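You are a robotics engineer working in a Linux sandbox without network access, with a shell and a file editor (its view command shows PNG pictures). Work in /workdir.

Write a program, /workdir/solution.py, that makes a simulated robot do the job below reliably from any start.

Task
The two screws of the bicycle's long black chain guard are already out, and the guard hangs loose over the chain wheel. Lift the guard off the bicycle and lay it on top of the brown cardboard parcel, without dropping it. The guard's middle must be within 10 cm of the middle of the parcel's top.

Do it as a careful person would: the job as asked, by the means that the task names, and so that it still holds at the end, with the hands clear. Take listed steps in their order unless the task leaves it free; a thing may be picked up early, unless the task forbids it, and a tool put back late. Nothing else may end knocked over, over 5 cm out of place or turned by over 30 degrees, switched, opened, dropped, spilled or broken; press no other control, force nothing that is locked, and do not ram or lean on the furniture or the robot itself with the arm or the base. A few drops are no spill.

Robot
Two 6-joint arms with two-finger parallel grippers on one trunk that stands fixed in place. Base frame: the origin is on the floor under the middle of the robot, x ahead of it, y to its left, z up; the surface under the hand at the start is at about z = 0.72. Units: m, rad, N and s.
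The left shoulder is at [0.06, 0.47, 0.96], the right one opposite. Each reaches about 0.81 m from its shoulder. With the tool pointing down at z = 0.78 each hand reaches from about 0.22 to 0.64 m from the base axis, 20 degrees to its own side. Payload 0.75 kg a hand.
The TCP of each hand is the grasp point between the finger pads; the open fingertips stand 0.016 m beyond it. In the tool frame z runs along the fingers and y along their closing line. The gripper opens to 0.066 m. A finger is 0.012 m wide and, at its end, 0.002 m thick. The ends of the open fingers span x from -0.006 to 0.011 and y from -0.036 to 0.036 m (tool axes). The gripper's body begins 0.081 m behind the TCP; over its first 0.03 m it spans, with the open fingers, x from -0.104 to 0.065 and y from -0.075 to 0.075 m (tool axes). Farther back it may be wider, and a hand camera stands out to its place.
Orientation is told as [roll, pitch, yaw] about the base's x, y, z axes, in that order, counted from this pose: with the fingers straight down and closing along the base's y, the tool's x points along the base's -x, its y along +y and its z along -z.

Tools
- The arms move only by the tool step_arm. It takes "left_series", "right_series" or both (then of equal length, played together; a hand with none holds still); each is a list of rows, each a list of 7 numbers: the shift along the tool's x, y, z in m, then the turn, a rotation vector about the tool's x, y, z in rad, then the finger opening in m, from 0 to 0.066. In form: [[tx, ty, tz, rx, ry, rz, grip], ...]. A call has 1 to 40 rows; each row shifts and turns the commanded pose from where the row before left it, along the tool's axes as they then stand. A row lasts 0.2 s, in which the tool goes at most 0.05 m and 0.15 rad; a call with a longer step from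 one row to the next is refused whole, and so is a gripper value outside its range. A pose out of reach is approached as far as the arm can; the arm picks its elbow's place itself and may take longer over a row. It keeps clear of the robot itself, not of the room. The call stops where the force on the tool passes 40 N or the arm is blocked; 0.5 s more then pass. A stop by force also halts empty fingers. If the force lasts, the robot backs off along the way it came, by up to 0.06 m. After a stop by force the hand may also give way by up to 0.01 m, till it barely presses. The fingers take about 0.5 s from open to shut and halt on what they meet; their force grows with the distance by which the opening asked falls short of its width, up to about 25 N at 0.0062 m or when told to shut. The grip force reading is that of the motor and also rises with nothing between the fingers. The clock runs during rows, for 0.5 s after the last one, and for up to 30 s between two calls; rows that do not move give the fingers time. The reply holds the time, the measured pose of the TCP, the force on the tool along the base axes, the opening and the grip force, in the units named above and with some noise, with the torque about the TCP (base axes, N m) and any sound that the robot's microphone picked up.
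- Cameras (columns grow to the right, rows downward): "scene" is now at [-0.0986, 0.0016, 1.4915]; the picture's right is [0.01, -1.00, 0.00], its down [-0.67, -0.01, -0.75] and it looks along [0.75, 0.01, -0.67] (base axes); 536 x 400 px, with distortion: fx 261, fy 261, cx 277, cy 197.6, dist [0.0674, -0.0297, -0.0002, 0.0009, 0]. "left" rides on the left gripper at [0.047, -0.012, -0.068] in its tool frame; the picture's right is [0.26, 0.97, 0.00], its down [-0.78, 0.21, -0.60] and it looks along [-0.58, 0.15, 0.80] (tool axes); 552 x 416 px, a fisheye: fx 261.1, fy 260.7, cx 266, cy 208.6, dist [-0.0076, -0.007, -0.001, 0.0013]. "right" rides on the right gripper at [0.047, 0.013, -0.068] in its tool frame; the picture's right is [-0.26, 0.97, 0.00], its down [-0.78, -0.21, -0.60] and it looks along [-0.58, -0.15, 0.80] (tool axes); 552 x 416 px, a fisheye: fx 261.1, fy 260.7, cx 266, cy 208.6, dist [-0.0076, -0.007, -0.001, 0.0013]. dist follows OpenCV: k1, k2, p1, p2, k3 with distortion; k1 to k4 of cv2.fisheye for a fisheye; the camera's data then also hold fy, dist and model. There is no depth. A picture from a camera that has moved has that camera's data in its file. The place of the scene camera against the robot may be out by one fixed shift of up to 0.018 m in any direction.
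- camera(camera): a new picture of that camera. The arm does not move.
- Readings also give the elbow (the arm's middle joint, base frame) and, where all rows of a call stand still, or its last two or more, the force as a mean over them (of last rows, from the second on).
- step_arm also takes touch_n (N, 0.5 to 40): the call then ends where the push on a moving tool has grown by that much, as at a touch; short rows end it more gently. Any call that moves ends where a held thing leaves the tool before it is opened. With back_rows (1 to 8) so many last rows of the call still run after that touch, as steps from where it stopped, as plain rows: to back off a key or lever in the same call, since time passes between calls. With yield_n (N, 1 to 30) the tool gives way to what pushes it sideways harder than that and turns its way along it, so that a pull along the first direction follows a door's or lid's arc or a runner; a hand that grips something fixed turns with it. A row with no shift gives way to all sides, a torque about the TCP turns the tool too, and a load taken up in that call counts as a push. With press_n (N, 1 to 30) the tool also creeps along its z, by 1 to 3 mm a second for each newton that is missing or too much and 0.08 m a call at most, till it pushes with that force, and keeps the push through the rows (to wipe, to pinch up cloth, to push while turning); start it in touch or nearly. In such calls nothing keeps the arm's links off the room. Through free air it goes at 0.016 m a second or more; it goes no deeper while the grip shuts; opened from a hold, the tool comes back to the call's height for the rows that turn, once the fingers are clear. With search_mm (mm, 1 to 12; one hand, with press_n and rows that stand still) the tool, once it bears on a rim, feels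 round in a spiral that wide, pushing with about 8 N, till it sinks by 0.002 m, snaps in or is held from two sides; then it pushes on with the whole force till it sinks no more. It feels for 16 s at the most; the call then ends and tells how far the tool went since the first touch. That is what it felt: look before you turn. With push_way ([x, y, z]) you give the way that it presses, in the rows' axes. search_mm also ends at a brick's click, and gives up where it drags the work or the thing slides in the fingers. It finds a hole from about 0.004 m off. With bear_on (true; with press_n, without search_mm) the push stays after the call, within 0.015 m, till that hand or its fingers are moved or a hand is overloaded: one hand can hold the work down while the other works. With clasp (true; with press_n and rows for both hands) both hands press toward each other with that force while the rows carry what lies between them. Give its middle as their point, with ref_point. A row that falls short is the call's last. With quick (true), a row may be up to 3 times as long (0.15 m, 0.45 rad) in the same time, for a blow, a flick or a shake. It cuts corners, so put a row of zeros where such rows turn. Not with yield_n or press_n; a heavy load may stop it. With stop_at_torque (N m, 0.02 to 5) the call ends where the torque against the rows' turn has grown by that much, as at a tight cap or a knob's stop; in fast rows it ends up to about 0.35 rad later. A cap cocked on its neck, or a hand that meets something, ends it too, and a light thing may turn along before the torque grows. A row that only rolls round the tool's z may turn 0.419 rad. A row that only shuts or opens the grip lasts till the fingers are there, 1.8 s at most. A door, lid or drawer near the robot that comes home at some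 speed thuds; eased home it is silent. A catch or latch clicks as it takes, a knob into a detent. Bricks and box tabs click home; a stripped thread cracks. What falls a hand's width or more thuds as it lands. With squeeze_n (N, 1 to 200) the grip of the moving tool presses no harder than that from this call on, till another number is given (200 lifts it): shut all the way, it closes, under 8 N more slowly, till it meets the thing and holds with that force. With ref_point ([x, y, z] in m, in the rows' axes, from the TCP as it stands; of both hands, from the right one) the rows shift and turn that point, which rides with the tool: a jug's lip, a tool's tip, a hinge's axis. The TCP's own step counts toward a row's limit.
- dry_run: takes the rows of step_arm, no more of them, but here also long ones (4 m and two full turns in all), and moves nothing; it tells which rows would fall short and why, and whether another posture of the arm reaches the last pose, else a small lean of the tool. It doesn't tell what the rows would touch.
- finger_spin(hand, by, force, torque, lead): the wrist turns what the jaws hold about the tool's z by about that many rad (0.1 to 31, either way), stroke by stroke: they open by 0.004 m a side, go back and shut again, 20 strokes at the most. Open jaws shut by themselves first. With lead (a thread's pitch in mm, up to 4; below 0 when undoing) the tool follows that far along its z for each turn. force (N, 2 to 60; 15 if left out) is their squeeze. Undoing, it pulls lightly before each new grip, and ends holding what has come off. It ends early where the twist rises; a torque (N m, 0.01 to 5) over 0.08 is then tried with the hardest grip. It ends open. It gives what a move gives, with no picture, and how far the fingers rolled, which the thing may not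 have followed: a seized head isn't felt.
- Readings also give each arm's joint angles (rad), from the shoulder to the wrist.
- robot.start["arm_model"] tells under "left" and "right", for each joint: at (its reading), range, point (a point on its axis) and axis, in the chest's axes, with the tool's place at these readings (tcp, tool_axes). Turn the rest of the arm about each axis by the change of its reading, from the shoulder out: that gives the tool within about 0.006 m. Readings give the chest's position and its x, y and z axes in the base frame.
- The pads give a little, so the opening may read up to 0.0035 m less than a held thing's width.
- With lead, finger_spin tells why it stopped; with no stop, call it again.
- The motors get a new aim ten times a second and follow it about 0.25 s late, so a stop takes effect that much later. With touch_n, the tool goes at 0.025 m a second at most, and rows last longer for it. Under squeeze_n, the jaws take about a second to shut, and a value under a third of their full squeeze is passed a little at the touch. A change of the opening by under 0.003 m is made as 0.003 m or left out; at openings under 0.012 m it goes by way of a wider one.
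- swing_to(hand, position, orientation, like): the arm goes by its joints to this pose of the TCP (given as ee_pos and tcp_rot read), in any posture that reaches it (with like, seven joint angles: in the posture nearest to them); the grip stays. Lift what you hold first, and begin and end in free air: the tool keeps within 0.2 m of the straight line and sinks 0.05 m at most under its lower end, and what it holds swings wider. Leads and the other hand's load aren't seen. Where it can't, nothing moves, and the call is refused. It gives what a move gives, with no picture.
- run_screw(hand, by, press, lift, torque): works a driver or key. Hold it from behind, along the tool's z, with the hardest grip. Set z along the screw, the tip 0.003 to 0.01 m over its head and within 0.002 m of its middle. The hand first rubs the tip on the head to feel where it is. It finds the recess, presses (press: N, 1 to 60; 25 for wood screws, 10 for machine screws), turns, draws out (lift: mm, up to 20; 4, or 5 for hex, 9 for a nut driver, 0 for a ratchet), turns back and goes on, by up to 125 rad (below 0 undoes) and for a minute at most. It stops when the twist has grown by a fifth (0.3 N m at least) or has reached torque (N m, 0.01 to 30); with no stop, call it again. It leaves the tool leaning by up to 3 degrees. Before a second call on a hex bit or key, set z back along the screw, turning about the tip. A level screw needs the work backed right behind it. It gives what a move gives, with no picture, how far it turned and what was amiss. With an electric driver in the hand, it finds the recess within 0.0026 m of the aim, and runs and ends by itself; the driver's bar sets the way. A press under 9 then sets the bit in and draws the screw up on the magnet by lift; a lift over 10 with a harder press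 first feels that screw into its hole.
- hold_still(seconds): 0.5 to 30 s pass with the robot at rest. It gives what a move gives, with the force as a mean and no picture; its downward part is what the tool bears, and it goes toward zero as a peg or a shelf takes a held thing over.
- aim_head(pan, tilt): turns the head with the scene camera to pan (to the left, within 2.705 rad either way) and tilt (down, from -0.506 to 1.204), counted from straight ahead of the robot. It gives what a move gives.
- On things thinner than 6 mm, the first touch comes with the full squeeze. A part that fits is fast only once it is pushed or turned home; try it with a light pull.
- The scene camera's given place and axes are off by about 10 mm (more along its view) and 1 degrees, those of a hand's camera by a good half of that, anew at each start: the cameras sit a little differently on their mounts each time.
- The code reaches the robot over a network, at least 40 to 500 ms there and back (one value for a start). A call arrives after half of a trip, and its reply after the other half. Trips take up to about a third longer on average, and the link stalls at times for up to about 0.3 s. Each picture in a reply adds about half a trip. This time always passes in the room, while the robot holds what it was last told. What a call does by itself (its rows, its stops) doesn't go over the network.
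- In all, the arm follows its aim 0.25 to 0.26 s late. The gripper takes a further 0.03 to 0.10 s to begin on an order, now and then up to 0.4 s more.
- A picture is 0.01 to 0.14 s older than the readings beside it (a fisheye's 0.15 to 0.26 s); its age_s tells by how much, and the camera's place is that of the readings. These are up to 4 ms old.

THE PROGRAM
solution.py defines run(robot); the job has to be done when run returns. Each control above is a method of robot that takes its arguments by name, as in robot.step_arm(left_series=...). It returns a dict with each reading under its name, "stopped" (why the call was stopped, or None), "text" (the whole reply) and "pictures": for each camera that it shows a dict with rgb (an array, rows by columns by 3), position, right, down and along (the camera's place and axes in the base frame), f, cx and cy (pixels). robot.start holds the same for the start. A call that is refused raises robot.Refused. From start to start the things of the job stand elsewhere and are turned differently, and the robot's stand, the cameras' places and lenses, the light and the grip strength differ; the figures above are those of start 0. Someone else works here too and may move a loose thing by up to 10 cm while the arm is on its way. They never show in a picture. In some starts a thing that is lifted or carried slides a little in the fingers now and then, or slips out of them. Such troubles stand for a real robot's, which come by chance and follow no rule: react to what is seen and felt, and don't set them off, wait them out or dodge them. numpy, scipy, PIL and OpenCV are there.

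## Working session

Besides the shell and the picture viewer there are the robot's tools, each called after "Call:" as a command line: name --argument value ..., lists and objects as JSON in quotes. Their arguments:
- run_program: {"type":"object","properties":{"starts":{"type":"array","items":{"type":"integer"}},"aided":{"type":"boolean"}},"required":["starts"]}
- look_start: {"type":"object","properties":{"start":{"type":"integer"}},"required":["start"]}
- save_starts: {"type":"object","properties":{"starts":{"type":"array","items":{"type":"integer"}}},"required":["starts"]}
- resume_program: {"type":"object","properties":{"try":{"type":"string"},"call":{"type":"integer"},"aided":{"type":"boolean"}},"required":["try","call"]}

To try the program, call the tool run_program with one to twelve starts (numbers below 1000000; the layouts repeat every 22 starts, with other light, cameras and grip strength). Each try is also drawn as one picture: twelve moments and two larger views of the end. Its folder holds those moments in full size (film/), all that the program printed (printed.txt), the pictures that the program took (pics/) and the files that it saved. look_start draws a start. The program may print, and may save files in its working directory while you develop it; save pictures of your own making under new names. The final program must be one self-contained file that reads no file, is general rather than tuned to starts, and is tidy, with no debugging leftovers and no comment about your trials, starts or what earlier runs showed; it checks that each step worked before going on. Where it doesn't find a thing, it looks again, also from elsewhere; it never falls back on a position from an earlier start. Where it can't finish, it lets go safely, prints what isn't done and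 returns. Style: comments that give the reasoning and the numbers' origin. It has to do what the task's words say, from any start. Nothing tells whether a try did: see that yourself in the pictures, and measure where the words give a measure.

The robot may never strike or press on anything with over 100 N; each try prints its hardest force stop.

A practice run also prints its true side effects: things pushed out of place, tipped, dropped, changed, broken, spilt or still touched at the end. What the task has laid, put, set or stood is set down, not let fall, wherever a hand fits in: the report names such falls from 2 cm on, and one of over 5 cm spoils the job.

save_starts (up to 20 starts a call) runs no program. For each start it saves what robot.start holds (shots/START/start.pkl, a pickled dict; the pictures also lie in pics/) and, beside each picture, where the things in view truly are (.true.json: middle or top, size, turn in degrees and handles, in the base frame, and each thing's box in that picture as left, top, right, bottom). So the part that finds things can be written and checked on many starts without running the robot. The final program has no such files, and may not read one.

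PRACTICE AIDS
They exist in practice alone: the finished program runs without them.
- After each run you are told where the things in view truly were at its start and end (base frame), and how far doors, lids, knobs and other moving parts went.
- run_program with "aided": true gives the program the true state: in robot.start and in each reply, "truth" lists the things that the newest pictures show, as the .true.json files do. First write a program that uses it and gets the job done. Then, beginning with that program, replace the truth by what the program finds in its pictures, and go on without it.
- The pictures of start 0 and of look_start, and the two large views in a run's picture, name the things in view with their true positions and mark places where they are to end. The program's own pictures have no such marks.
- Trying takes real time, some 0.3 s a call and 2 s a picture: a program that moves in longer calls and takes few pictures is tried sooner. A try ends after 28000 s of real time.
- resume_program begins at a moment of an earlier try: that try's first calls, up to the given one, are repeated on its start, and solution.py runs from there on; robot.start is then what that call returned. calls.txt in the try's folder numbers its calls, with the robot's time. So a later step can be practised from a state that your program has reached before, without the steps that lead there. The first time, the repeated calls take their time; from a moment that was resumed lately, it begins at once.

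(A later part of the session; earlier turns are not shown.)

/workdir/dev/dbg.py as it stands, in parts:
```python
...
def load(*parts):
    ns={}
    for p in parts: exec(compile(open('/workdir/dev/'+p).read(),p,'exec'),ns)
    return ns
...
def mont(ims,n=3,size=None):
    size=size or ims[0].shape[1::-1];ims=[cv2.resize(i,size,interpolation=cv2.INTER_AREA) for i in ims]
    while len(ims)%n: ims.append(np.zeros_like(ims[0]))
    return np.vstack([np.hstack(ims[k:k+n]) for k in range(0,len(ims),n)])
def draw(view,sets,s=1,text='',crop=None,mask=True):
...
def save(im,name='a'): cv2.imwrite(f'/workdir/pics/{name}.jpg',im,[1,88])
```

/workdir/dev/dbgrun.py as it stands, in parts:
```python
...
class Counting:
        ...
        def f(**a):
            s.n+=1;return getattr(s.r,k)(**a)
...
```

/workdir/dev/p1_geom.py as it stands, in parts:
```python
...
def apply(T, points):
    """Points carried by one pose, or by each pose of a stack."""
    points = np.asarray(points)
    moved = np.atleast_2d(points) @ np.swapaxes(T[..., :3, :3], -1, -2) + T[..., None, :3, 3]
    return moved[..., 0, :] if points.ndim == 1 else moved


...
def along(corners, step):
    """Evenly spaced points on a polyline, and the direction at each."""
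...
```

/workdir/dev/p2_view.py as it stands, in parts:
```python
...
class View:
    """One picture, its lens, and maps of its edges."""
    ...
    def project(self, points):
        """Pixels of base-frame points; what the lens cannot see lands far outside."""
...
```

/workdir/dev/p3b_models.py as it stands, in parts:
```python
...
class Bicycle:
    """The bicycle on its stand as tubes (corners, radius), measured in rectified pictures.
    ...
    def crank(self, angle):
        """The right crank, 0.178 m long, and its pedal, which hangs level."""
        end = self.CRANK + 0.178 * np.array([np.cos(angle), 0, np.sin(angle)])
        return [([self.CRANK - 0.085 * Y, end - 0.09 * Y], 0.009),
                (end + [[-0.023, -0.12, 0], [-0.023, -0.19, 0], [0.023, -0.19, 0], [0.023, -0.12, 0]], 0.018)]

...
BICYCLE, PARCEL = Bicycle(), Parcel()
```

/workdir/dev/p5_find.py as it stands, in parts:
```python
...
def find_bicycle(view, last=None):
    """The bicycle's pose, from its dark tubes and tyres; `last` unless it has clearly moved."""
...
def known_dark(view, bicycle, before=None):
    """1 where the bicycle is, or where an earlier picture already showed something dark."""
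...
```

Call:
run_program --starts '[888,910,932,885,887,883,889,893]'

```text
start 888: the program ran to its end; ended at 94 s after 45 calls; force stops 0; side effects: none; picture: runs/114_start888/film.png
truly, at the start (base frame, m): chain guard middle [0.452, -0.411, 0.905], turned -146.0 degrees; parcel middle [0.578, -0.226, 0.795], turned -111.0 degrees; front guard bracket middle [0.395, -0.534, 1.087], turned to -0.0 degrees (shut 0.0, open 0.0); long brake rod middle [0.357, -0.616, 1.269], slid to -0.0 (shut -0.001, open 0.005); pedal crank middle [0.493, -0.494, 1.058], turned to -54.6 degrees (shut 0.0, open 360.0); right pedal middle [0.387, -0.407, 0.88], turned to 56.1 degrees (shut 0.0, open 360.0); rear brake stirrup middle [0.603, -0.399, 1.053], slid to -0.0 (shut 0.0, open 0.004); left pedal middle [0.617, -0.599, 1.236], turned to 0.4 degrees (shut 0.0, open 360.0); upper bell crank middle [0.259, -0.715, 1.423], turned to -0.0 degrees (shut -3.0, open 15.0); rear guard bracket middle [0.628, -0.289, 1.11], turned to -0.0 degrees (shut 0.0, open 0.0); bicycle middle [0.663, -0.343, 1.34], turned -135.0 degrees
truly, at the end (base frame, m): chain guard middle [0.593, -0.189, 0.885], turned -107.0 degrees; parcel middle [0.578, -0.226, 0.795], turned -111.0 degrees; front guard bracket middle [0.395, -0.534, 1.087], turned to -0.0 degrees (shut 0.0, open 0.0); long brake rod middle [0.357, -0.616, 1.269], slid to -0.0 (shut -0.001, open 0.005); pedal crank middle [0.493, -0.494, 1.058], turned to -54.4 degrees (shut 0.0, open 360.0); right pedal middle [0.387, -0.407, 0.88], turned to 55.8 degrees (shut 0.0, open 360.0); rear brake stirrup middle [0.603, -0.399, 1.053], slid to -0.0 (shut 0.0, open 0.004); left pedal middle [0.617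, -0.6, 1.236], turned to 0.4 degrees (shut 0.0, open 360.0); rear guard bracket middle [0.628, -0.289, 1.11], turned to -0.0 degrees (shut 0.0, open 0.0); bicycle middle [0.663, -0.343, 1.339], turned -135.0 degrees
truly, parts that move: front guard bracket turns from 0 (shut) to 0 (open) degrees: -0 at the start, -0 to -0 on the way, -0 at the end; long brake rod slides from -1 (shut) to 5 (open) mm: -0 at the start, -0 to -0 on the way, -0 at the end; pedal crank turns from 0 (shut) to 360 (open) degrees: -54.6 at the start, -54.6 to -54.4 on the way, -54.4 at the end; right pedal turns from 0 (shut) to 360 (open) degrees: 56.1 at the start, 55.8 to 56.1 on the way, 55.8 at the end; rear brake stirrup slides from 0 (shut) to 4 (open) mm: -0 at the start, -0 to -0 on the way, -0 at the end; left pedal turns from 0 (shut) to 360 (open) degrees: 0.4 at the start, 0.4 to 0.4 on the way, 0.4 at the end; upper bell crank turns from -3 (shut) to 15 (open) degrees: -0 at the start, -0 to -0 on the way, -0 at the end; rear guard bracket turns from 0 (shut) to 0 (open) degrees: -0 at the start, -0 to -0 on the way, -0 at the end
The guard lies on the parcel.

start 910: the program ran to its end; ended at 104 s after 51 calls; force stops 0; side effects: none; picture: runs/114_start910/film.png
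truly, at the start (base frame, m): chain guard middle [0.452, -0.411, 0.905], turned -146.0 degrees; parcel middle [0.578, -0.226, 0.795], turned -111.0 degrees; front guard bracket middle [0.395, -0.534, 1.087], turned to -0.0 degrees (shut 0.0, open 0.0); lower bell crank middle [0.441, -0.531, 1.101], turned to -0.0 degrees (shut -1.0, open 5.0); long brake rod middle [0.357, -0.616, 1.269], slid to -0.0 (shut -0.001, open 0.005); pedal crank middle [0.493, -0.494, 1.058], turned to -54.6 degrees (shut 0.0, open 360.0); right pedal middle [0.387, -0.407, 0.88], turned to 56.1 degrees (shut 0.0, open 360.0); rear brake stirrup middle [0.603, -0.399, 1.053], slid to -0.0 (shut 0.0, open 0.004); left pedal middle [0.617, -0.599, 1.236], turned to 0.4 degrees (shut 0.0, open 360.0); upper bell crank middle [0.259, -0.715, 1.423], turned to -0.0 degrees (shut -3.0, open 15.0); rear guard bracket middle [0.628, -0.289, 1.11], turned to -0.0 degrees (shut 0.0, open 0.0); bicycle middle [0.663, -0.343, 1.34], turned -135.0 degrees
truly, at the end (base frame, m): chain guard middle [0.561, -0.247, 0.907], turned -137.0 degrees; parcel middle [0.578, -0.226, 0.795], turned -111.0 degrees; front guard bracket middle [0.395, -0.534, 1.087], turned to -0.0 degrees (shut 0.0, open 0.0); long brake rod middle [0.357, -0.616, 1.269], slid to -0.0 (shut -0.001, open 0.005); pedal crank middle [0.493, -0.494, 1.058], turned to -50.9 degrees (shut 0.0, open 360.0); right pedal middle [0.395, -0.399, 0.88], turned to 32.7 degrees (shut 0.0, open 360.0); rear brake stirrup middle [0.603, -0.399, 1.053], slid to -0.0 (shut 0.0, open 0.004); left pedal middle [0.609, -0.607, 1.236], turned to 0.4 degrees (shut 0.0, open 360.0); upper bell crank middle [0.259, -0.715, 1.423], turned to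 -0.0 degrees (shut -3.0, open 15.0); rear guard bracket middle [0.628, -0.289, 1.11], turned to -0.0 degrees (shut 0.0, open 0.0); bicycle middle [0.663, -0.343, 1.34], turned -135.0 degrees
truly, parts that move: front guard bracket turns from 0 (shut) to 0 (open) degrees: -0 at the start, -0 to -0 on the way, -0 at the end; lower bell crank turns from -1 (shut) to 5 (open) degrees: -0 at the start, -0 to -0 on the way, -0 at the end; long brake rod slides from -1 (shut) to 5 (open) mm: -0 at the start, -0 to -0 on the way, -0 at the end; pedal crank turns from 0 (shut) to 360 (open) degrees: -54.6 at the start, -54.6 to -48.6 on the way, -50.9 at the end; right pedal turns from 0 (shut) to 360 (open) degrees: 56.1 at the start, 25.8 to 65.2 on the way, 32.7 at the end; rear brake stirrup slides from 0 (shut) to 4 (open) mm: -0 at the start, -0 to -0 on the way, -0 at the end; left pedal turns from 0 (shut) to 360 (open) degrees: 0.4 at the start, 0.4 to 0.4 on the way, 0.4 at the end; upper bell crank turns from -3 (shut) to 15 (open) degrees: -0 at the start, -0 to -0 on the way, -0 at the end
The guard lies on the parcel.

start 932: the program ran to its end; ended at 99 s after 50 calls; force stops 0; side effects: none; picture: runs/114_start932/film.png
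truly, at the start (base frame, m): chain guard middle [0.452, -0.411, 0.905], turned -146.0 degrees; parcel middle [0.578, -0.226, 0.795], turned -111.0 degrees; front guard bracket middle [0.395, -0.534, 1.087], turned to -0.0 degrees (shut 0.0, open 0.0); lower bell crank middle [0.441, -0.531, 1.101], turned to -0.0 degrees (shut -1.0, open 5.0); long brake rod middle [0.357, -0.616, 1.269], slid to -0.0 (shut -0.001, open 0.005); pedal crank middle [0.493, -0.494, 1.058], turned to -54.6 degrees (shut 0.0, open 360.0); right pedal middle [0.387, -0.407, 0.88], turned to 56.1 degrees (shut 0.0, open 360.0); rear brake stirrup middle [0.603, -0.399, 1.053], slid to -0.0 (shut 0.0, open 0.004); left pedal middle [0.617, -0.599, 1.236], turned to 0.4 degrees (shut 0.0, open 360.0); upper bell crank middle [0.259, -0.715, 1.423], turned to -0.0 degrees (shut -3.0, open 15.0); rear guard bracket middle [0.628, -0.289, 1.11], turned to -0.0 degrees (shut 0.0, open 0.0); front brake stirrup middle [0.171, -0.8, 1.406], slid to -0.0 (shut 0.0, open 0.004); bicycle middle [0.663, -0.343, 1.34], turned -135.0 degrees
truly, at the end (base frame, m): chain guard middle [0.577, -0.183, 0.885], turned -131.0 degrees; parcel middle [0.578, -0.226, 0.795], turned -111.0 degrees; front guard bracket middle [0.394, -0.534, 1.087], turned to -0.0 degrees (shut 0.0, open 0.0); long brake rod middle [0.356, -0.615, 1.268], slid to -0.0 (shut -0.001, open 0.005); pedal crank middle [0.492, -0.494, 1.058], turned to -54.7 degrees (shut 0.0, open 360.0); right pedal middle [0.386, -0.407, 0.88], turned to 56.1 degrees (shut 0.0, open 360.0); rear brake stirrup middle [0.603, -0.399, 1.053], slid to -0.0 (shut 0.0, open 0.004); left pedal middle [0.617, -0.598, 1.236], turned to 0.4 degrees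 (shut 0.0, open 360.0); rear guard bracket middle [0.628, -0.289, 1.11], turned to -0.0 degrees (shut 0.0, open 0.0); bicycle middle [0.662, -0.342, 1.339], turned -135.0 degrees
truly, parts that move: front guard bracket turns from 0 (shut) to 0 (open) degrees: -0 at the start, -0 to -0 on the way, -0 at the end; lower bell crank turns from -1 (shut) to 5 (open) degrees: -0 at the start, -0 to -0 on the way, -0 at the end; long brake rod slides from -1 (shut) to 5 (open) mm: -0 at the start, -0 to -0 on the way, -0 at the end; pedal crank turns from 0 (shut) to 360 (open) degrees: -54.6 at the start, -54.7 to -54.6 on the way, -54.7 at the end; right pedal turns from 0 (shut) to 360 (open) degrees: 56.1 at the start, 56.1 to 56.1 on the way, 56.1 at the end; rear brake stirrup slides from 0 (shut) to 4 (open) mm: -0 at the start, -0 to -0 on the way, -0 at the end; left pedal turns from 0 (shut) to 360 (open) degrees: 0.4 at the start, 0.4 to 0.4 on the way, 0.4 at the end; upper bell crank turns from -3 (shut) to 15 (open) degrees: -0 at the start, -0 to -0 on the way, -0 at the end
The guard lies on the parcel.

start 885: the program ran to its end; ended at 127 s after 59 calls; force stops 4, the hardest at 40 N; side effects: none; picture: runs/114_start885/film.png
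truly, at the start (base frame, m): chain guard middle [0.657, -0.129, 1.022], turned -137.0 degrees; parcel middle [0.402, -0.173, 0.795], turned -128.0 degrees; long brake rod middle [0.462, -0.371, 1.269], slid to -0.0 (shut -0.001, open 0.005); front wheel middle [0.142, -0.667, 1.063], turned to -0.6 degrees (shut 0.0, open 360.0); left pedal middle [0.618, -0.459, 1.174], turned to 0.0 degrees (shut 0.0, open 360.0); pedal crank middle [0.598, -0.249, 1.058], turned to -1.0 degrees (shut 0.0, open 360.0); handlebar middle [0.37, -0.516, 1.536], turned to -41.6 degrees (shut -62.0, open 62.0)
truly, at the end (base frame, m): chain guard middle [0.435, -0.167, 0.885], turned -99.0 degrees; parcel middle [0.403, -0.173, 0.795], turned -129.0 degrees; long brake rod middle [0.461, -0.37, 1.269], slid to -0.0 (shut -0.001, open 0.005); front guard bracket middle [0.499, -0.289, 1.087], turned to 0.0 degrees (shut 0.0, open 0.0); lower bell crank middle [0.544, -0.286, 1.101], turned to -0.0 degrees (shut -1.0, open 5.0); front brake stirrup middle [0.275, -0.555, 1.406], slid to -0.0 (shut 0.0, open 0.004); front wheel middle [0.14, -0.666, 1.062], turned to -0.4 degrees (shut 0.0, open 360.0); pedal crank middle [0.597, -0.249, 1.058], turned to -16.1 degrees (shut 0.0, open 360.0); left pedal middle [0.641, -0.434, 1.206], turned to 0.0 degrees (shut 0.0, open 360.0); handlebar middle [0.368, -0.515, 1.536], turned to -41.8 degrees (shut -62.0, open 62.0)
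truly, parts that move: long brake rod slides from -1 (shut) to 5 (open) mm: -0 at the start, -0 to -0 on the way, -0 at the end; front wheel turns from 0 (shut) to 360 (open) degrees: -0.6 at the start, -0.6 to -0.4 on the way, -0.4 at the end; left pedal turns from 0 (shut) to 360 (open) degrees: 0 at the start, 0 to 0 on the way, 0 at the end; pedal crank turns from 0 (shut) to 360 (open) degrees: -1 at the start, -16.1 to -1 on the way, -16.1 at the end; handlebar turns from -62 (shut) to 62 (open) degrees: -41.6 at the start, -41.8 to -41.6 on the way, -41.8 at the end; rear brake stirrup slides from 0 (shut) to 4 (open) mm: -0 at the start, -0 to -0 on the way, -0 at the end; right pedal turns from 0 (shut) to 360 (open) degrees: 0 at the start, 0 to 0 on the way, 0 at the end; rear guard bracket turns from 0 (shut) to 0 (open) degrees: 0 at the start, 0 to 0 on the way, -0 at the end
The guard lies on the parcel.

start 887: the program ran to its end; ended at 172 s after 83 calls; force stops 2, the hardest at 40 N; side effects: none; picture: runs/114_start887/film.png
truly, at the start (base frame, m): chain guard middle [0.624, 0.162, 1.022], turned -47.0 degrees; parcel middle [0.685, -0.166, 0.795], turned -137.0 degrees; bicycle stand middle [0.411, 0.453, 0.887], turned to -0.0 degrees (shut 0.0, open 72.0); brown rag middle [0.467, 0.345, 0.735], its own corners [[0.486, 0.395, 0.721], [0.418, 0.438, 0.72], [0.439, 0.34, 0.721], [0.545, 0.351, 0.722]], 25% lying open; short screw middle [0.585, 0.376, 0.724], turned -15.0 degrees; stand catch middle [0.317, 0.432, 1.092], turned to -0.0 degrees (shut 0.0, open 90.0); pliers handle middle [0.637, 0.335, 0.729], turned to -0.0 degrees (shut -13.0, open 22.0); combination pliers middle [0.651, 0.36, 0.728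], turned -45.0 degrees; rear sprocket middle [0.366, 0.433, 1.112], turned to -2.3 degrees (shut 0.0, open 360.0); rear wheel middle [0.399, 0.466, 1.112], turned to 0.0 degrees (shut 0.0, open 360.0); right pedal middle [0.552, 0.102, 0.942], turned to 0.0 degrees (shut 0.0, open 360.0)
truly, at the end (base frame, m): chain guard middle [0.659, -0.147, 0.885], turned 135.0 degrees; parcel middle [0.685, -0.166, 0.795], turned -137.0 degrees; stand catch middle [0.317, 0.432, 1.092], turned to -0.0 degrees (shut 0.0, open 90.0); rear sprocket middle [0.366, 0.433, 1.113], turned to -3.2 degrees (shut 0.0, open 360.0); rear wheel middle [0.399, 0.466, 1.112], turned to 0.0 degrees (shut 0.0, open 360.0); rear guard bracket middle [0.539, 0.238, 1.11], turned to -0.0 degrees (shut 0.0, open 0.0); bicycle stand middle [0.411, 0.453, 0.887], turned to -0.0 degrees (shut 0.0, open 72.0); rear brake stirrup middle [0.649, 0.213, 1.053], slid to -0.0 (shut 0.0, open 0.004); right pedal middle [0.552, 0.101, 0.941], turned to 0.0 degrees (shut 0.0, open 360.0)
truly, parts that move: bicycle stand turns from 0 (shut) to 72 (open) degrees: -0 at the start, -0 to -0 on the way, -0 at the end; stand catch turns from 0 (shut) to 90 (open) degrees: -0 at the start, -0 to -0 on the way, -0 at the end; pliers handle turns from -13 (shut) to 22 (open) degrees: -0 at the start, -0 to -0 on the way, -0 at the end; rear sprocket turns from 0 (shut) to 360 (open) degrees: -2.3 at the start, -3.3 to -2.3 on the way, -3.2 at the end; rear wheel turns from 0 (shut) to 360 (open) degrees: 0 at the start, 0 to 0 on the way, 0 at the end; right pedal turns from 0 (shut) to 360 (open) degrees: 0 at the start, 0 to 0 on the way, 0 at the end; rear guard bracket turns from 0 (shut) to 0 (open) degrees: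 0 at the start, 0 to 0 on the way, -0 at the end; rear brake stirrup slides from 0 (shut) to 4 (open) mm: -0 at the start, -0 to -0 on the way, -0 at the end
The guard lies on the parcel.

start 883: the program ran to its end; ended at 156 s after 76 calls; force stops 2, the hardest at 40 N; side effects: none; picture: runs/114_start883/film.png
truly, at the start (base frame, m): chain guard middle [0.705, 0.223, 1.022], turned -92.0 degrees; parcel middle [0.534, -0.097, 0.795], turned 102.0 degrees; stand catch middle [0.68, 0.631, 1.092], turned to -0.0 degrees (shut 0.0, open 90.0); rear guard bracket middle [0.699, 0.337, 1.11], turned to 0.0 degrees (shut 0.0, open 0.0); front wheel middle [0.722, -0.521, 1.063], turned to -0.6 degrees (shut 0.0, open 360.0); rear sprocket middle [0.715, 0.597, 1.112], turned to -2.3 degrees (shut 0.0, open 360.0); right pedal middle [0.612, 0.232, 0.942], turned to 0.0 degrees (shut 0.0, open 360.0)
truly, at the end (base frame, m): chain guard middle [0.547, -0.105, 0.885], turned 120.0 degrees; parcel middle [0.534, -0.097, 0.795], turned 102.0 degrees; stand catch middle [0.68, 0.631, 1.092], turned to -0.0 degrees (shut 0.0, open 90.0); rear guard bracket middle [0.699, 0.337, 1.11], turned to -0.0 degrees (shut 0.0, open 0.0); front wheel middle [0.721, -0.521, 1.062], turned to -0.6 degrees (shut 0.0, open 360.0); rear sprocket middle [0.715, 0.597, 1.112], turned to -3.6 degrees (shut 0.0, open 360.0)
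truly, parts that move: stand catch turns from 0 (shut) to 90 (open) degrees: -0 at the start, -0 to -0 on the way, -0 at the end; rear guard bracket turns from 0 (shut) to 0 (open) degrees: 0 at the start, 0 to 0 on the way, -0 at the end; front wheel turns from 0 (shut) to 360 (open) degrees: -0.6 at the start, -0.6 to -0.6 on the way, -0.6 at the end; rear sprocket turns from 0 (shut) to 360 (open) degrees: -2.3 at the start, -3.6 to -2.3 on the way, -3.6 at the end; right pedal turns from 0 (shut) to 360 (open) degrees: 0 at the start, 0 to 0 on the way, 0 at the end; rear brake stirrup slides from 0 (shut) to 4 (open) mm: -0 at the start, -0 to -0 on the way, -0 at the end; pedal crank turns from 0 (shut) to 360 (open) degrees: -1 at the start, -1.5 to -1 on the way, -1.5 at the end; rear wheel turns from 0 (shut) to 360 (open) degrees: 0 at the start, 0 to 0 on the way, 0 at the end
The guard lies on the parcel.

start 889: the program ran to its end; ended at 124 s after 60 calls; force stops 2, the hardest at 40 N; side effects: none; picture: runs/114_start889/film.png
truly, at the start (base frame, m): chain guard middle [0.705, 0.223, 1.022], turned -92.0 degrees; parcel middle [0.556, -0.077, 0.795], turned -148.0 degrees; stand catch middle [0.68, 0.631, 1.092], turned to -0.0 degrees (shut 0.0, open 90.0); rear guard bracket middle [0.699, 0.337, 1.11], turned to 0.0 degrees (shut 0.0, open 0.0); front wheel middle [0.722, -0.521, 1.063], turned to -0.6 degrees (shut 0.0, open 360.0); rear sprocket middle [0.715, 0.597, 1.112], turned to -2.3 degrees (shut 0.0, open 360.0); right pedal middle [0.612, 0.232, 0.942], turned to 0.0 degrees (shut 0.0, open 360.0)
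truly, at the end (base frame, m): chain guard middle [0.553, -0.088, 0.885], turned -118.0 degrees; parcel middle [0.556, -0.077, 0.795], turned -148.0 degrees; stand catch middle [0.68, 0.631, 1.092], turned to -0.0 degrees (shut 0.0, open 90.0); rear guard bracket middle [0.699, 0.337, 1.11], turned to -0.0 degrees (shut 0.0, open 0.0); front wheel middle [0.721, -0.521, 1.062], turned to -0.6 degrees (shut 0.0, open 360.0); rear sprocket middle [0.715, 0.597, 1.112], turned to -7.4 degrees (shut 0.0, open 360.0)
truly, parts that move: stand catch turns from 0 (shut) to 90 (open) degrees: -0 at the start, -0 to -0 on the way, -0 at the end; rear guard bracket turns from 0 (shut) to 0 (open) degrees: 0 at the start, 0 to 0 on the way, -0 at the end; front wheel turns from 0 (shut) to 360 (open) degrees: -0.6 at the start, -0.6 to -0.6 on the way, -0.6 at the end; rear sprocket turns from 0 (shut) to 360 (open) degrees: -2.3 at the start, -7.4 to -2.3 on the way, -7.4 at the end; right pedal turns from 0 (shut) to 360 (open) degrees: 0 at the start, 0 to 0 on the way, 0 at the end; rear brake stirrup slides from 0 (shut) to 4 (open) mm: -0 at the start, -0 to -0 on the way, -0 at the end; rear wheel turns from 0 (shut) to 360 (open) degrees: 0 at the start, 0 to 0 on the way, 0 at the end; pedal crank turns from 0 (shut) to 360 (open) degrees: -1 at the start, -3.1 to -1 on the way, -3.1 at the end
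The guard lies on the parcel.

start 893: the program ran to its end; ended at 134 s after 60 calls; force stops 1, the hardest at 40 N; side effects: none; picture: runs/114_start893/film.png
truly, at the start (base frame, m): chain guard middle [0.705, 0.223, 1.022], turned -92.0 degrees; parcel middle [0.526, -0.08, 0.795], turned -2.0 degrees; stand catch middle [0.68, 0.631, 1.092], turned to -0.0 degrees (shut 0.0, open 90.0); rear guard bracket middle [0.699, 0.337, 1.11], turned to 0.0 degrees (shut 0.0, open 0.0); front wheel middle [0.722, -0.521, 1.063], turned to -0.6 degrees (shut 0.0, open 360.0); rear sprocket middle [0.715, 0.597, 1.112], turned to -2.3 degrees (shut 0.0, open 360.0); right pedal middle [0.612, 0.232, 0.942], turned to 0.0 degrees (shut 0.0, open 360.0)
truly, at the end (base frame, m): chain guard middle [0.516, -0.069, 0.885], turned -121.0 degrees; parcel middle [0.526, -0.08, 0.795], turned -2.0 degrees; stand catch middle [0.68, 0.631, 1.092], turned to -0.0 degrees (shut 0.0, open 90.0); rear guard bracket middle [0.699, 0.337, 1.11], turned to -0.0 degrees (shut 0.0, open 0.0); rear sprocket middle [0.715, 0.597, 1.112], turned to -3.9 degrees (shut 0.0, open 360.0); front wheel middle [0.722, -0.521, 1.062], turned to -0.6 degrees (shut 0.0, open 360.0)
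truly, parts that move: stand catch turns from 0 (shut) to 90 (open) degrees: -0 at the start, -0 to -0 on the way, -0 at the end; rear guard bracket turns from 0 (shut) to 0 (open) degrees: 0 at the start, 0 to 0 on the way, -0 at the end; front wheel turns from 0 (shut) to 360 (open) degrees: -0.6 at the start, -0.6 to -0.5 on the way, -0.6 at the end; rear sprocket turns from 0 (shut) to 360 (open) degrees: -2.3 at the start, -4 to -2.3 on the way, -3.9 at the end; right pedal turns from 0 (shut) to 360 (open) degrees: 0 at the start, 0 to 0 on the way, 0 at the end; rear brake stirrup slides from 0 (shut) to 4 (open) mm: -0 at the start, -0 to -0 on the way, -0 at the end; rear wheel turns from 0 (shut) to 360 (open) degrees: 0 at the start, 0 to 0 on the way, 0 at the end; pedal crank turns from 0 (shut) to 360 (open) degrees: -1 at the start, -1.7 to -1 on the way, -1.6 at the end
The guard lies on the parcel.
```

View /workdir/runs/114_start910/film.png

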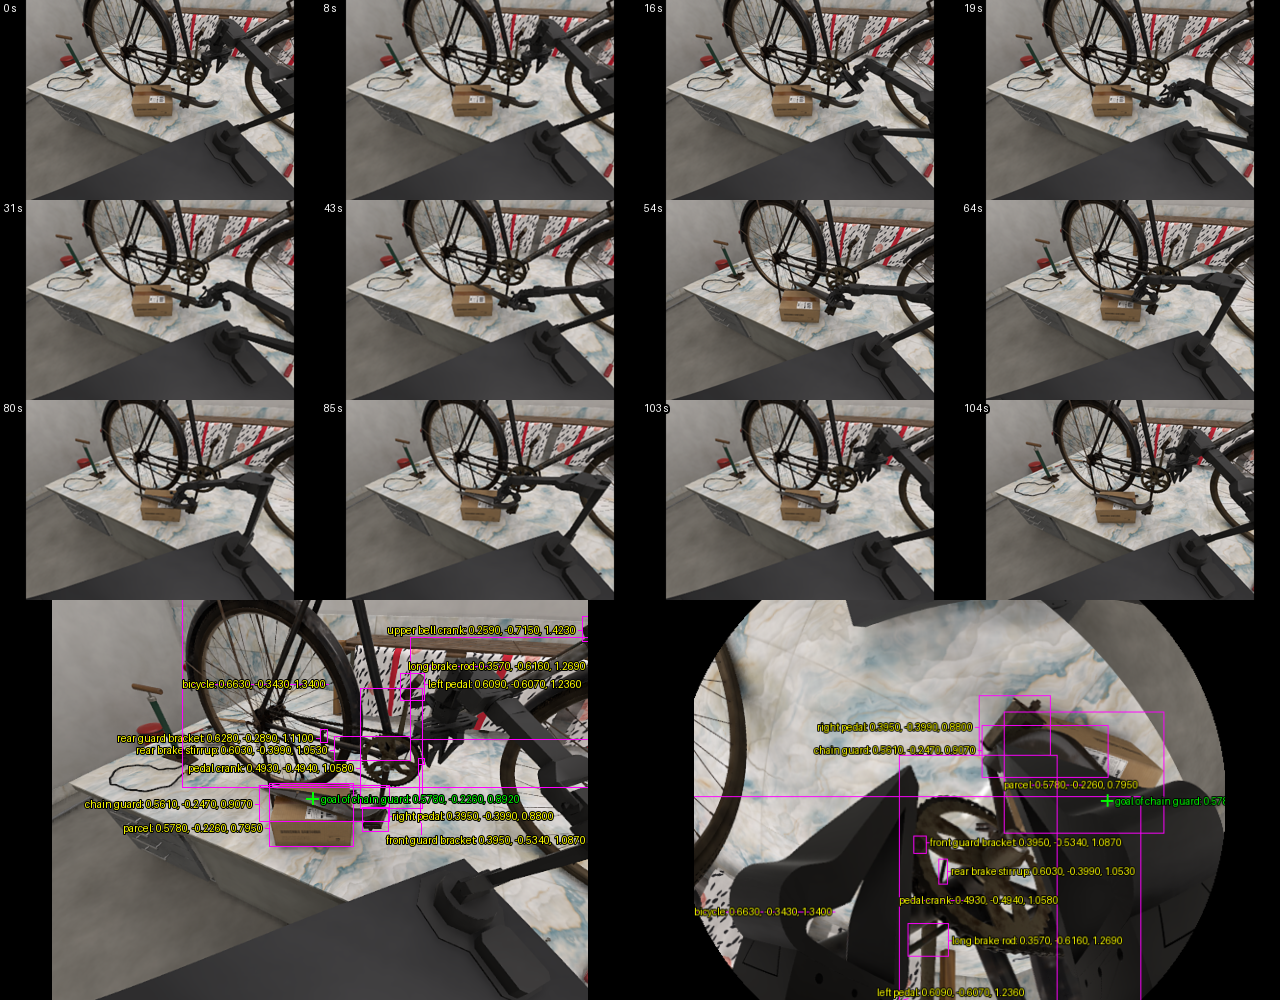

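```bash
cd /workdir; cat runs/114_start910/dbg.txt; echo; cat runs/114_start888/dbg.txt; echo; cat runs/114_start932/dbg.txt; ls runs/114_start910 runs/114_start910/film; cat dev/vm.py
```

```text
[0] survey [ 476 -438  894] [ 593 -227] s1.54 z-1.00 cr140
pick right F 111 [5.  3.8 3.  4.4 4.3 3.6]
[1] see 0.75 148,62,-111
[2] see 0.70 142,108,-75
[3] see 0.88 149,82,-97
[4] see 0.85 102,53,-30
 in [-1  1 -1] [0 1 0] w34
shut 0.0026
#26 lay
[5] hold 0.78 90,55,-5 z-39,2,92
[6] parcel 1.00 [ 0.581 -0.217  0.87 ] tilt0
cost 2.9
place c2.9 at[-40  20  15] roll180 yaw156
[7] parcel 1.00 [ 0.582 -0.217  0.87 ] tilt0
[8] hold 0.87 89,55,-6 z-36,2,93
place c3.3 at[-40  20  15] roll180 yaw156
 [ 5  2 11] [ 1 -2  0] w4
 [ 1 -5 -4] [-1  0  0] w34
 [-1 -6 -4] [-1  1  0] w34
[9] left 0.54 115,54,-32
gap 0.019
 [0 0 0] [0 0 0] w34
[10] survey [ 578 -252  900] [ 582 -215] s1.52 z-0.92 cr131

[0] survey [ 450 -422  895] [ 572 -221] s1.60 z-1.00 cr275
pick right F 76 [2.3 2.7 2.7 2.5 2.8]
[1] see 0.82 107,88,-86
[2] see 0.83 89,96,-109
[3] see 0.87 62,55,-48
 in [ 0  0 -1] [0 0 0] w34
shut 0.0027
#23 lay
[4] hold 0.94 43,55,-16 z-40,1,92
[5] parcel 1.00 [ 0.585 -0.214  0.87 ] tilt0
cost 2.4
place c2.4 at[20  0 15] roll180 yaw180
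[6] parcel 1.00 [ 0.581 -0.219  0.87 ] tilt0
[7] hold 0.93 43,53,-12 z-40,-1,92
place c2.2 at[20  0 15] roll180 yaw180
 [1 1 3] [ 1 -1  0] w3
 [1 0 1] [0 0 0] w34
 [ 1  1 -1] [0 0 0] w34
[8] left 0.89 63,57,-53
gap 0.032
 [0 0 0] [0 0 0] w34
[9] survey [ 599 -185  892] [ 580 -218] s1.53 z-1.00 cr278

[0] survey [ 473 -429  895] [ 590 -229] s1.58 z-1.00 cr143
pick right F 111 [3.3 5.3 4.3 4.9 4.7]
[1] see 0.96 149,64,-79
[2] see 0.82 147,101,-84
[3] see 0.96 107,57,-42
 in [0 0 3] [0 0 0] w34
shut 0.0029
#25 lay
[4] hold 0.95 80,55,-10 z-60,-1,80
[5] parcel 1.00 [ 0.587 -0.217  0.87 ] tilt0
cost 2.5
place c2.5 at[ 0 20 15] roll180 yaw156
[6] parcel 1.00 [ 0.585 -0.219  0.87 ] tilt0
[7] hold 0.99 79,55,-9 z-61,-1,79
place c2.6 at[20 20 15] roll180 yaw156
 [2 1 3] [ 0 -1  0] w3
 [0 2 3] [0 0 0] w34
 [0 2 5] [ 0 -1  0] w34
[8] left 0.96 111,60,-53
gap 0.036
 [0 0 0] [0 0 0] w34
[9] survey [ 583 -178  893] [ 584 -218] s1.53 z-1.00 cr143
runs/114_start910:
calls.txt
dbg.txt
film
film.png
log.pkl
pics
printed.txt
snaps.pkl
solution.py

runs/114_start910/film:
00_0s.png
01_8s.png
02_16s.png
03_19s.png
04_31s.png
05_43s.png
06_54s.png
07_64s.png
08_80s.png
09_85s.png
10_103s.png
11_104s.png
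from data import *
import sys,glob
ims=[]
for a in sys.argv[1:]:
    r,s,idx=a.split(':');L=pickle.load(open(f'../runs/{int(r):03d}_start{s}/log.pkl','rb'))
    for i in map(int,idx.split(',')):
        h,lens,place,us,N=L[i][:5];v=View(lens);v.place=place;m=L[i][5] if len(L[i])>5 else 'guard';m={'guard':GUARD,'lit':LIT_GUARD,'parcel':PARCEL,'bike':BICYCLE}[m]
        ims.append(draw(v,[(apply(N,m.edges(apply(inverse(N),v.eye))[::2,0]),(0,255,0))] if N is not None else [],mask=False,text=f'{s}:{i} {h if isinstance(h,str) else ""}'))
save(mont(ims,min(3,len(ims)),(520,392)))
```

```bash
cd /workdir; python3 -c "
from PIL import Image
import glob
fs=sorted(glob.glob('runs/114_start910/pics/*.png'));print([f.split('/')[-1] for f in fs])
a=Image.open('runs/114_start910/film/11_104s.png');print(a.size)
b=Image.open('runs/114_start910/film/00_0s.png')
w,h=a.size
o=Image.new('RGB',(1400,1000))
o.paste(b.crop((int(w*.3),int(h*.3),int(w*.8),int(h*.7))).resize((700,420),Image.LANCZOS),(0,0))
o.paste(a.crop((int(w*.3),int(h*.3),int(w*.8),int(h*.7))).resize((700,420),Image.LANCZOS),(700,0))
r=[f for f in fs if 'right' in f]
o.paste(Image.open(r[-2]).resize((700,528)),(0,430));o.paste(Image.open(r[-1]).resize((700,528)),(700,430))
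o.save('pics/a.jpg',quality=88)"
```

```text
['000_left.png', '000_right.png', '000_scene.png', '001_scene.png', '005_scene.png', '007_scene.png', '009_scene.png', '011_right.png', '015_right.png', '020_right.png', '026_right.png', '034_right.png', '036_scene.png', '040_scene.png', '042_right.png', '055_right.png', '057_scene.png', '062_scene.png']
(640, 400)
```

View /workdir/pics/a.jpg

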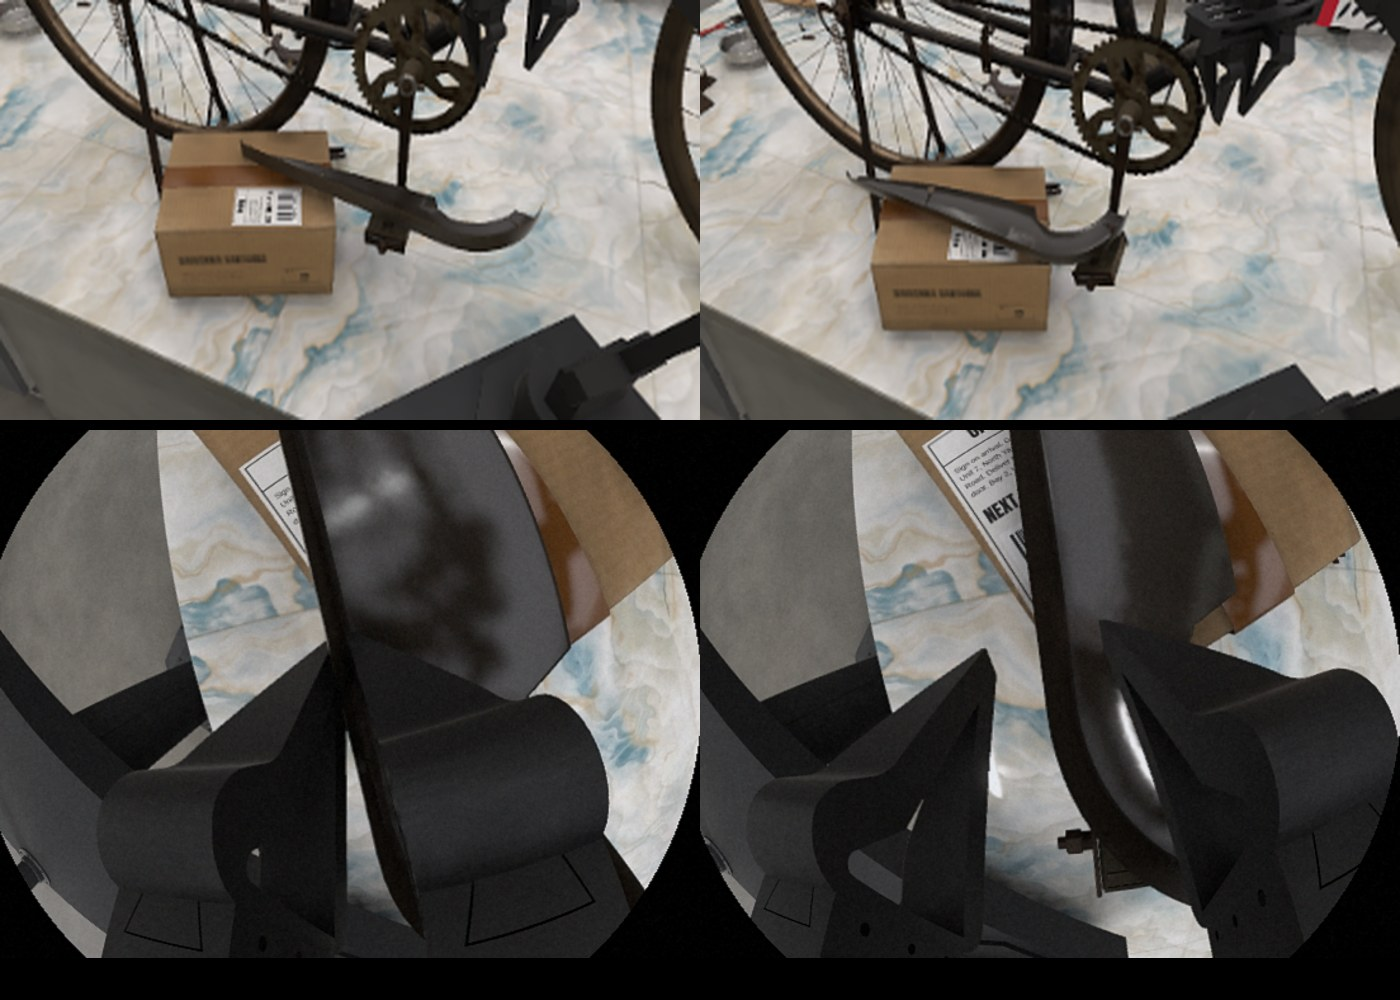

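```bash
cd /workdir; grep -h "survey" runs/*/dbg.txt | awk '{print $(NF-1)}' | sort | uniq -c | sort -k1 -n -r | head -20; for d in runs/*; do s=${d##*start}; if [ $((s%22)) = 8 ] && [ -f $d/dbg.txt ]; then echo $d $(grep survey $d/dbg.txt | awk '{print $NF}'); fi; done; cat dev/data.py | head -60; ls shots | awk '$1%22==8'
```

```text
    138 z-1.00
    122 z-0.29
     28 z-0.30
     13 z-0.28
     12 z-0.99
      8 z-0.25
      4 z0.88
      4 z-0.87
      3 z0.93
      3 z0.92
      3 z-0.26
      2 z0.94
      2 z-0.05
      2 z-0.04
      2 [437
      2 #57
      2 #46
      2 #45
      1 z1.00
      1 z0.97
runs/040_start294 cr275 cr275 cr215
runs/040_start316 cr272 cr272 cr272 cr272
runs/040_start338 cr278 cr275
runs/042_start316 cr149 cr134
runs/042_start360 cr278 cr278
runs/059_start492 cr194 cr194
runs/075_start558 cr146 cr143 cr143 cr143 cr143 cr143
runs/082_start558 cr146 cr143
runs/082_start580 cr143 cr137
runs/110_start712 cr137 cr140 cr140 survey cr137 survey cr71
runs/111_start800 cr140 cr140
runs/111_start822 cr275 cr275
runs/111_start844 cr149 cr143
runs/112_start712 cr134
runs/113_start712 cr134 cr140
runs/113_start800 cr140 cr140
runs/113_start866 cr143 cr143
runs/114_start888 cr275 cr278
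runs/114_start910 cr140 cr131
runs/114_start932 cr143 cr143
from dbg import *
globals().update(load('p1_geom.py','p2_view.py','p3_models.py','p3b_models.py','p4_arm.py','p5_find.py','p6_hand.py','p7_plan.py'))
from fing import mount
MOUNT={h:mount(h) for h in HANDS}
def gpose(tilt=106,yaw=-92,exz=.418,c=(.605,.323,1.022)):
    ex=np.r_[np.sqrt(1-exz**2)*np.array([np.cos(np.radians(yaw)),np.sin(np.radians(yaw))]),exz]
    h=unit(np.cross(ex,[0,0,1]));u=np.cross(h,ex);s=np.cos(np.radians(tilt))/u[2];ez=h*np.sqrt(1-s*s)+u*s
    return pose(np.c_[ex,np.cross(ez,ex),ez],c)
def calib(start,h):
    v=View(pickle.load(open(f'../shots/{start}/start.pkl','rb'))['pictures'][h]);v.place=MOUNT[h]
    T,s=align(v,Fingers(.066),np.eye(4),[.005,.004,.005,.006,.006,.006],v.eye,swarm=800);return inverse(T)@MOUNT[h]
def handview(p,h,M,w=.066):
    v=View(p);tool=v.place@inverse(MOUNT[h]);v.place=tool@M;v.tool=tool
    for P in Fingers(w).hulls(): v.hide(apply(tool,P),5)
    return v
def pics(run): return [(c,p) for r in pickle.load(open(f'../runs/{run}/log.pkl','rb')) for c,p in r['pictures'].items()]
def runpic(run,name):
    import json,glob
    d=glob.glob(f'../runs/{run}*/pics')[0];j=json.load(open(f'{d}/{name}.json'));j['rgb']=cv2.imread(f'{d}/{name}.png')[...,::-1]
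    if 'fx' in j: j['f']=j['fx']
    return j
206
228
250
30
558
8
```

```bash
cd /workdir/dev; cat dbg.py | head -40; cat > k1.py <<'E'
from data import *
import glob,json
cases=[]
for d in sorted(glob.glob('../runs/*_start*')):
    s=int(d.split('start')[-1])
    if s%22!=8 or int(d.split('/')[-1][:3])<75 or int(d.split('/')[-1][:3]) in(110,112): continue
    try: L=pickle.load(open(d+'/log.pkl','rb'))
    except Exception: continue
    e=[x for x in L if x[0]=='survey']
    for k,x in enumerate([e[0],e[-1]]):
        v=View(x[1]);v.place=x[2];v.usable=x[3].copy()
        b=find_bicycle(v)
        cases.append((f'{s}/{k}',x[1],x[2],x[3],x[4],b));print(s,k,None if b is None else np.round(b[:2,3],3),flush=True)
pickle.dump(cases,open('crank_cases.pkl','wb'))
E
OMP_NUM_THREADS=1 python3 k1.py
```

```text
import pickle,cv2,numpy as np
def load(*parts):
    ns={}
    for p in parts: exec(compile(open('/workdir/dev/'+p).read(),p,'exec'),ns)
    return ns
def gam(im,g=.55): return (255*(im/255.)**g).astype(np.uint8)
def mont(ims,n=3,size=None):
    size=size or ims[0].shape[1::-1];ims=[cv2.resize(i,size,interpolation=cv2.INTER_AREA) for i in ims]
    while len(ims)%n: ims.append(np.zeros_like(ims[0]))
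    return np.vstack([np.hstack(ims[k:k+n]) for k in range(0,len(ims),n)])
def draw(view,sets,s=1,text='',crop=None,mask=True):
    im=gam(np.asarray(view.lens['rgb'])[...,::-1]).copy()
    if mask: im[view.usable==0]=im[view.usable==0]//2+np.uint8([60,0,0])
    im=cv2.resize(im,None,fx=s,fy=s,interpolation=cv2.INTER_CUBIC)
    for P,c in sets:
        for u in (view.project(P)+.5)*s-.5:
            if abs(u).max()<5000: cv2.circle(im,(int(u[0]*8),int(u[1]*8)),5,c,-1,cv2.LINE_AA,3)
    if crop is not None:
        c,w,h=crop;im=cv2.getRectSubPix(im,(int(w*s),int(h*s)),tuple(map(float,np.array(c)*s)))
    cv2.putText(im,text,(4,16),0,.5,(0,0,0),3);cv2.putText(im,text,(4,16),0,.5,(0,255,255),1)
    return im
def save(im,name='a'): cv2.imwrite(f'/workdir/pics/{name}.jpg',im,[1,88])
558 0 [ 0.498 -0.501]
558 1 [ 0.495 -0.499]
558 0 [ 0.498 -0.501]
558 1 [ 0.485 -0.465]
580 0 [ 0.49  -0.481]
580 1 [ 0.519 -0.513]
800 0 [ 0.513 -0.489]
800 1 None
822 0 [ 0.474 -0.499]
822 1 [ 0.493 -0.499]
844 0 [ 0.487 -0.493]
844 1 [ 0.529 -0.516]
712 0 [ 0.515 -0.52 ]
712 1 [ 0.482 -0.442]
800 0 [ 0.513 -0.489]
800 1 None
866 0 [ 0.518 -0.482]
866 1 [ 0.493 -0.467]
888 0 [ 0.49  -0.488]
888 1 [ 0.486 -0.476]
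910 0 [ 0.502 -0.49 ]
910 1 [ 0.487 -0.476]
932 0 [ 0.531 -0.514]
932 1 [ 0.491 -0.475]
```

```bash
cd /workdir/dev; cat > k2.py <<'E'
from data import *
cases=[c for c in pickle.load(open('crank_cases.pkl','rb')) if c[5] is not None and c[0].endswith('0')]
ims=[]
for n,lens,place,us,g,b in cases[1:]:
    v=View(lens);v.place=place;v.usable=us.copy()
    ks=known_dark(v,b)
    pts=lambda a:np.vstack([apply(b,along(c,0.01)[0][-10:]) for c,_ in BICYCLE.crank(np.radians(a))])
    v.usable=v.usable*(1-ks)
    ims.append(draw(v,[(pts(275),(0,255,0)),(pts(142),(0,0,255))],s=3,text=n,crop=(v.project(apply(b,Bicycle.CRANK)),170,150)))
save(mont(ims[:9],3,(480,424)))
E
python3 k2.py
```

```text
(no output)
```

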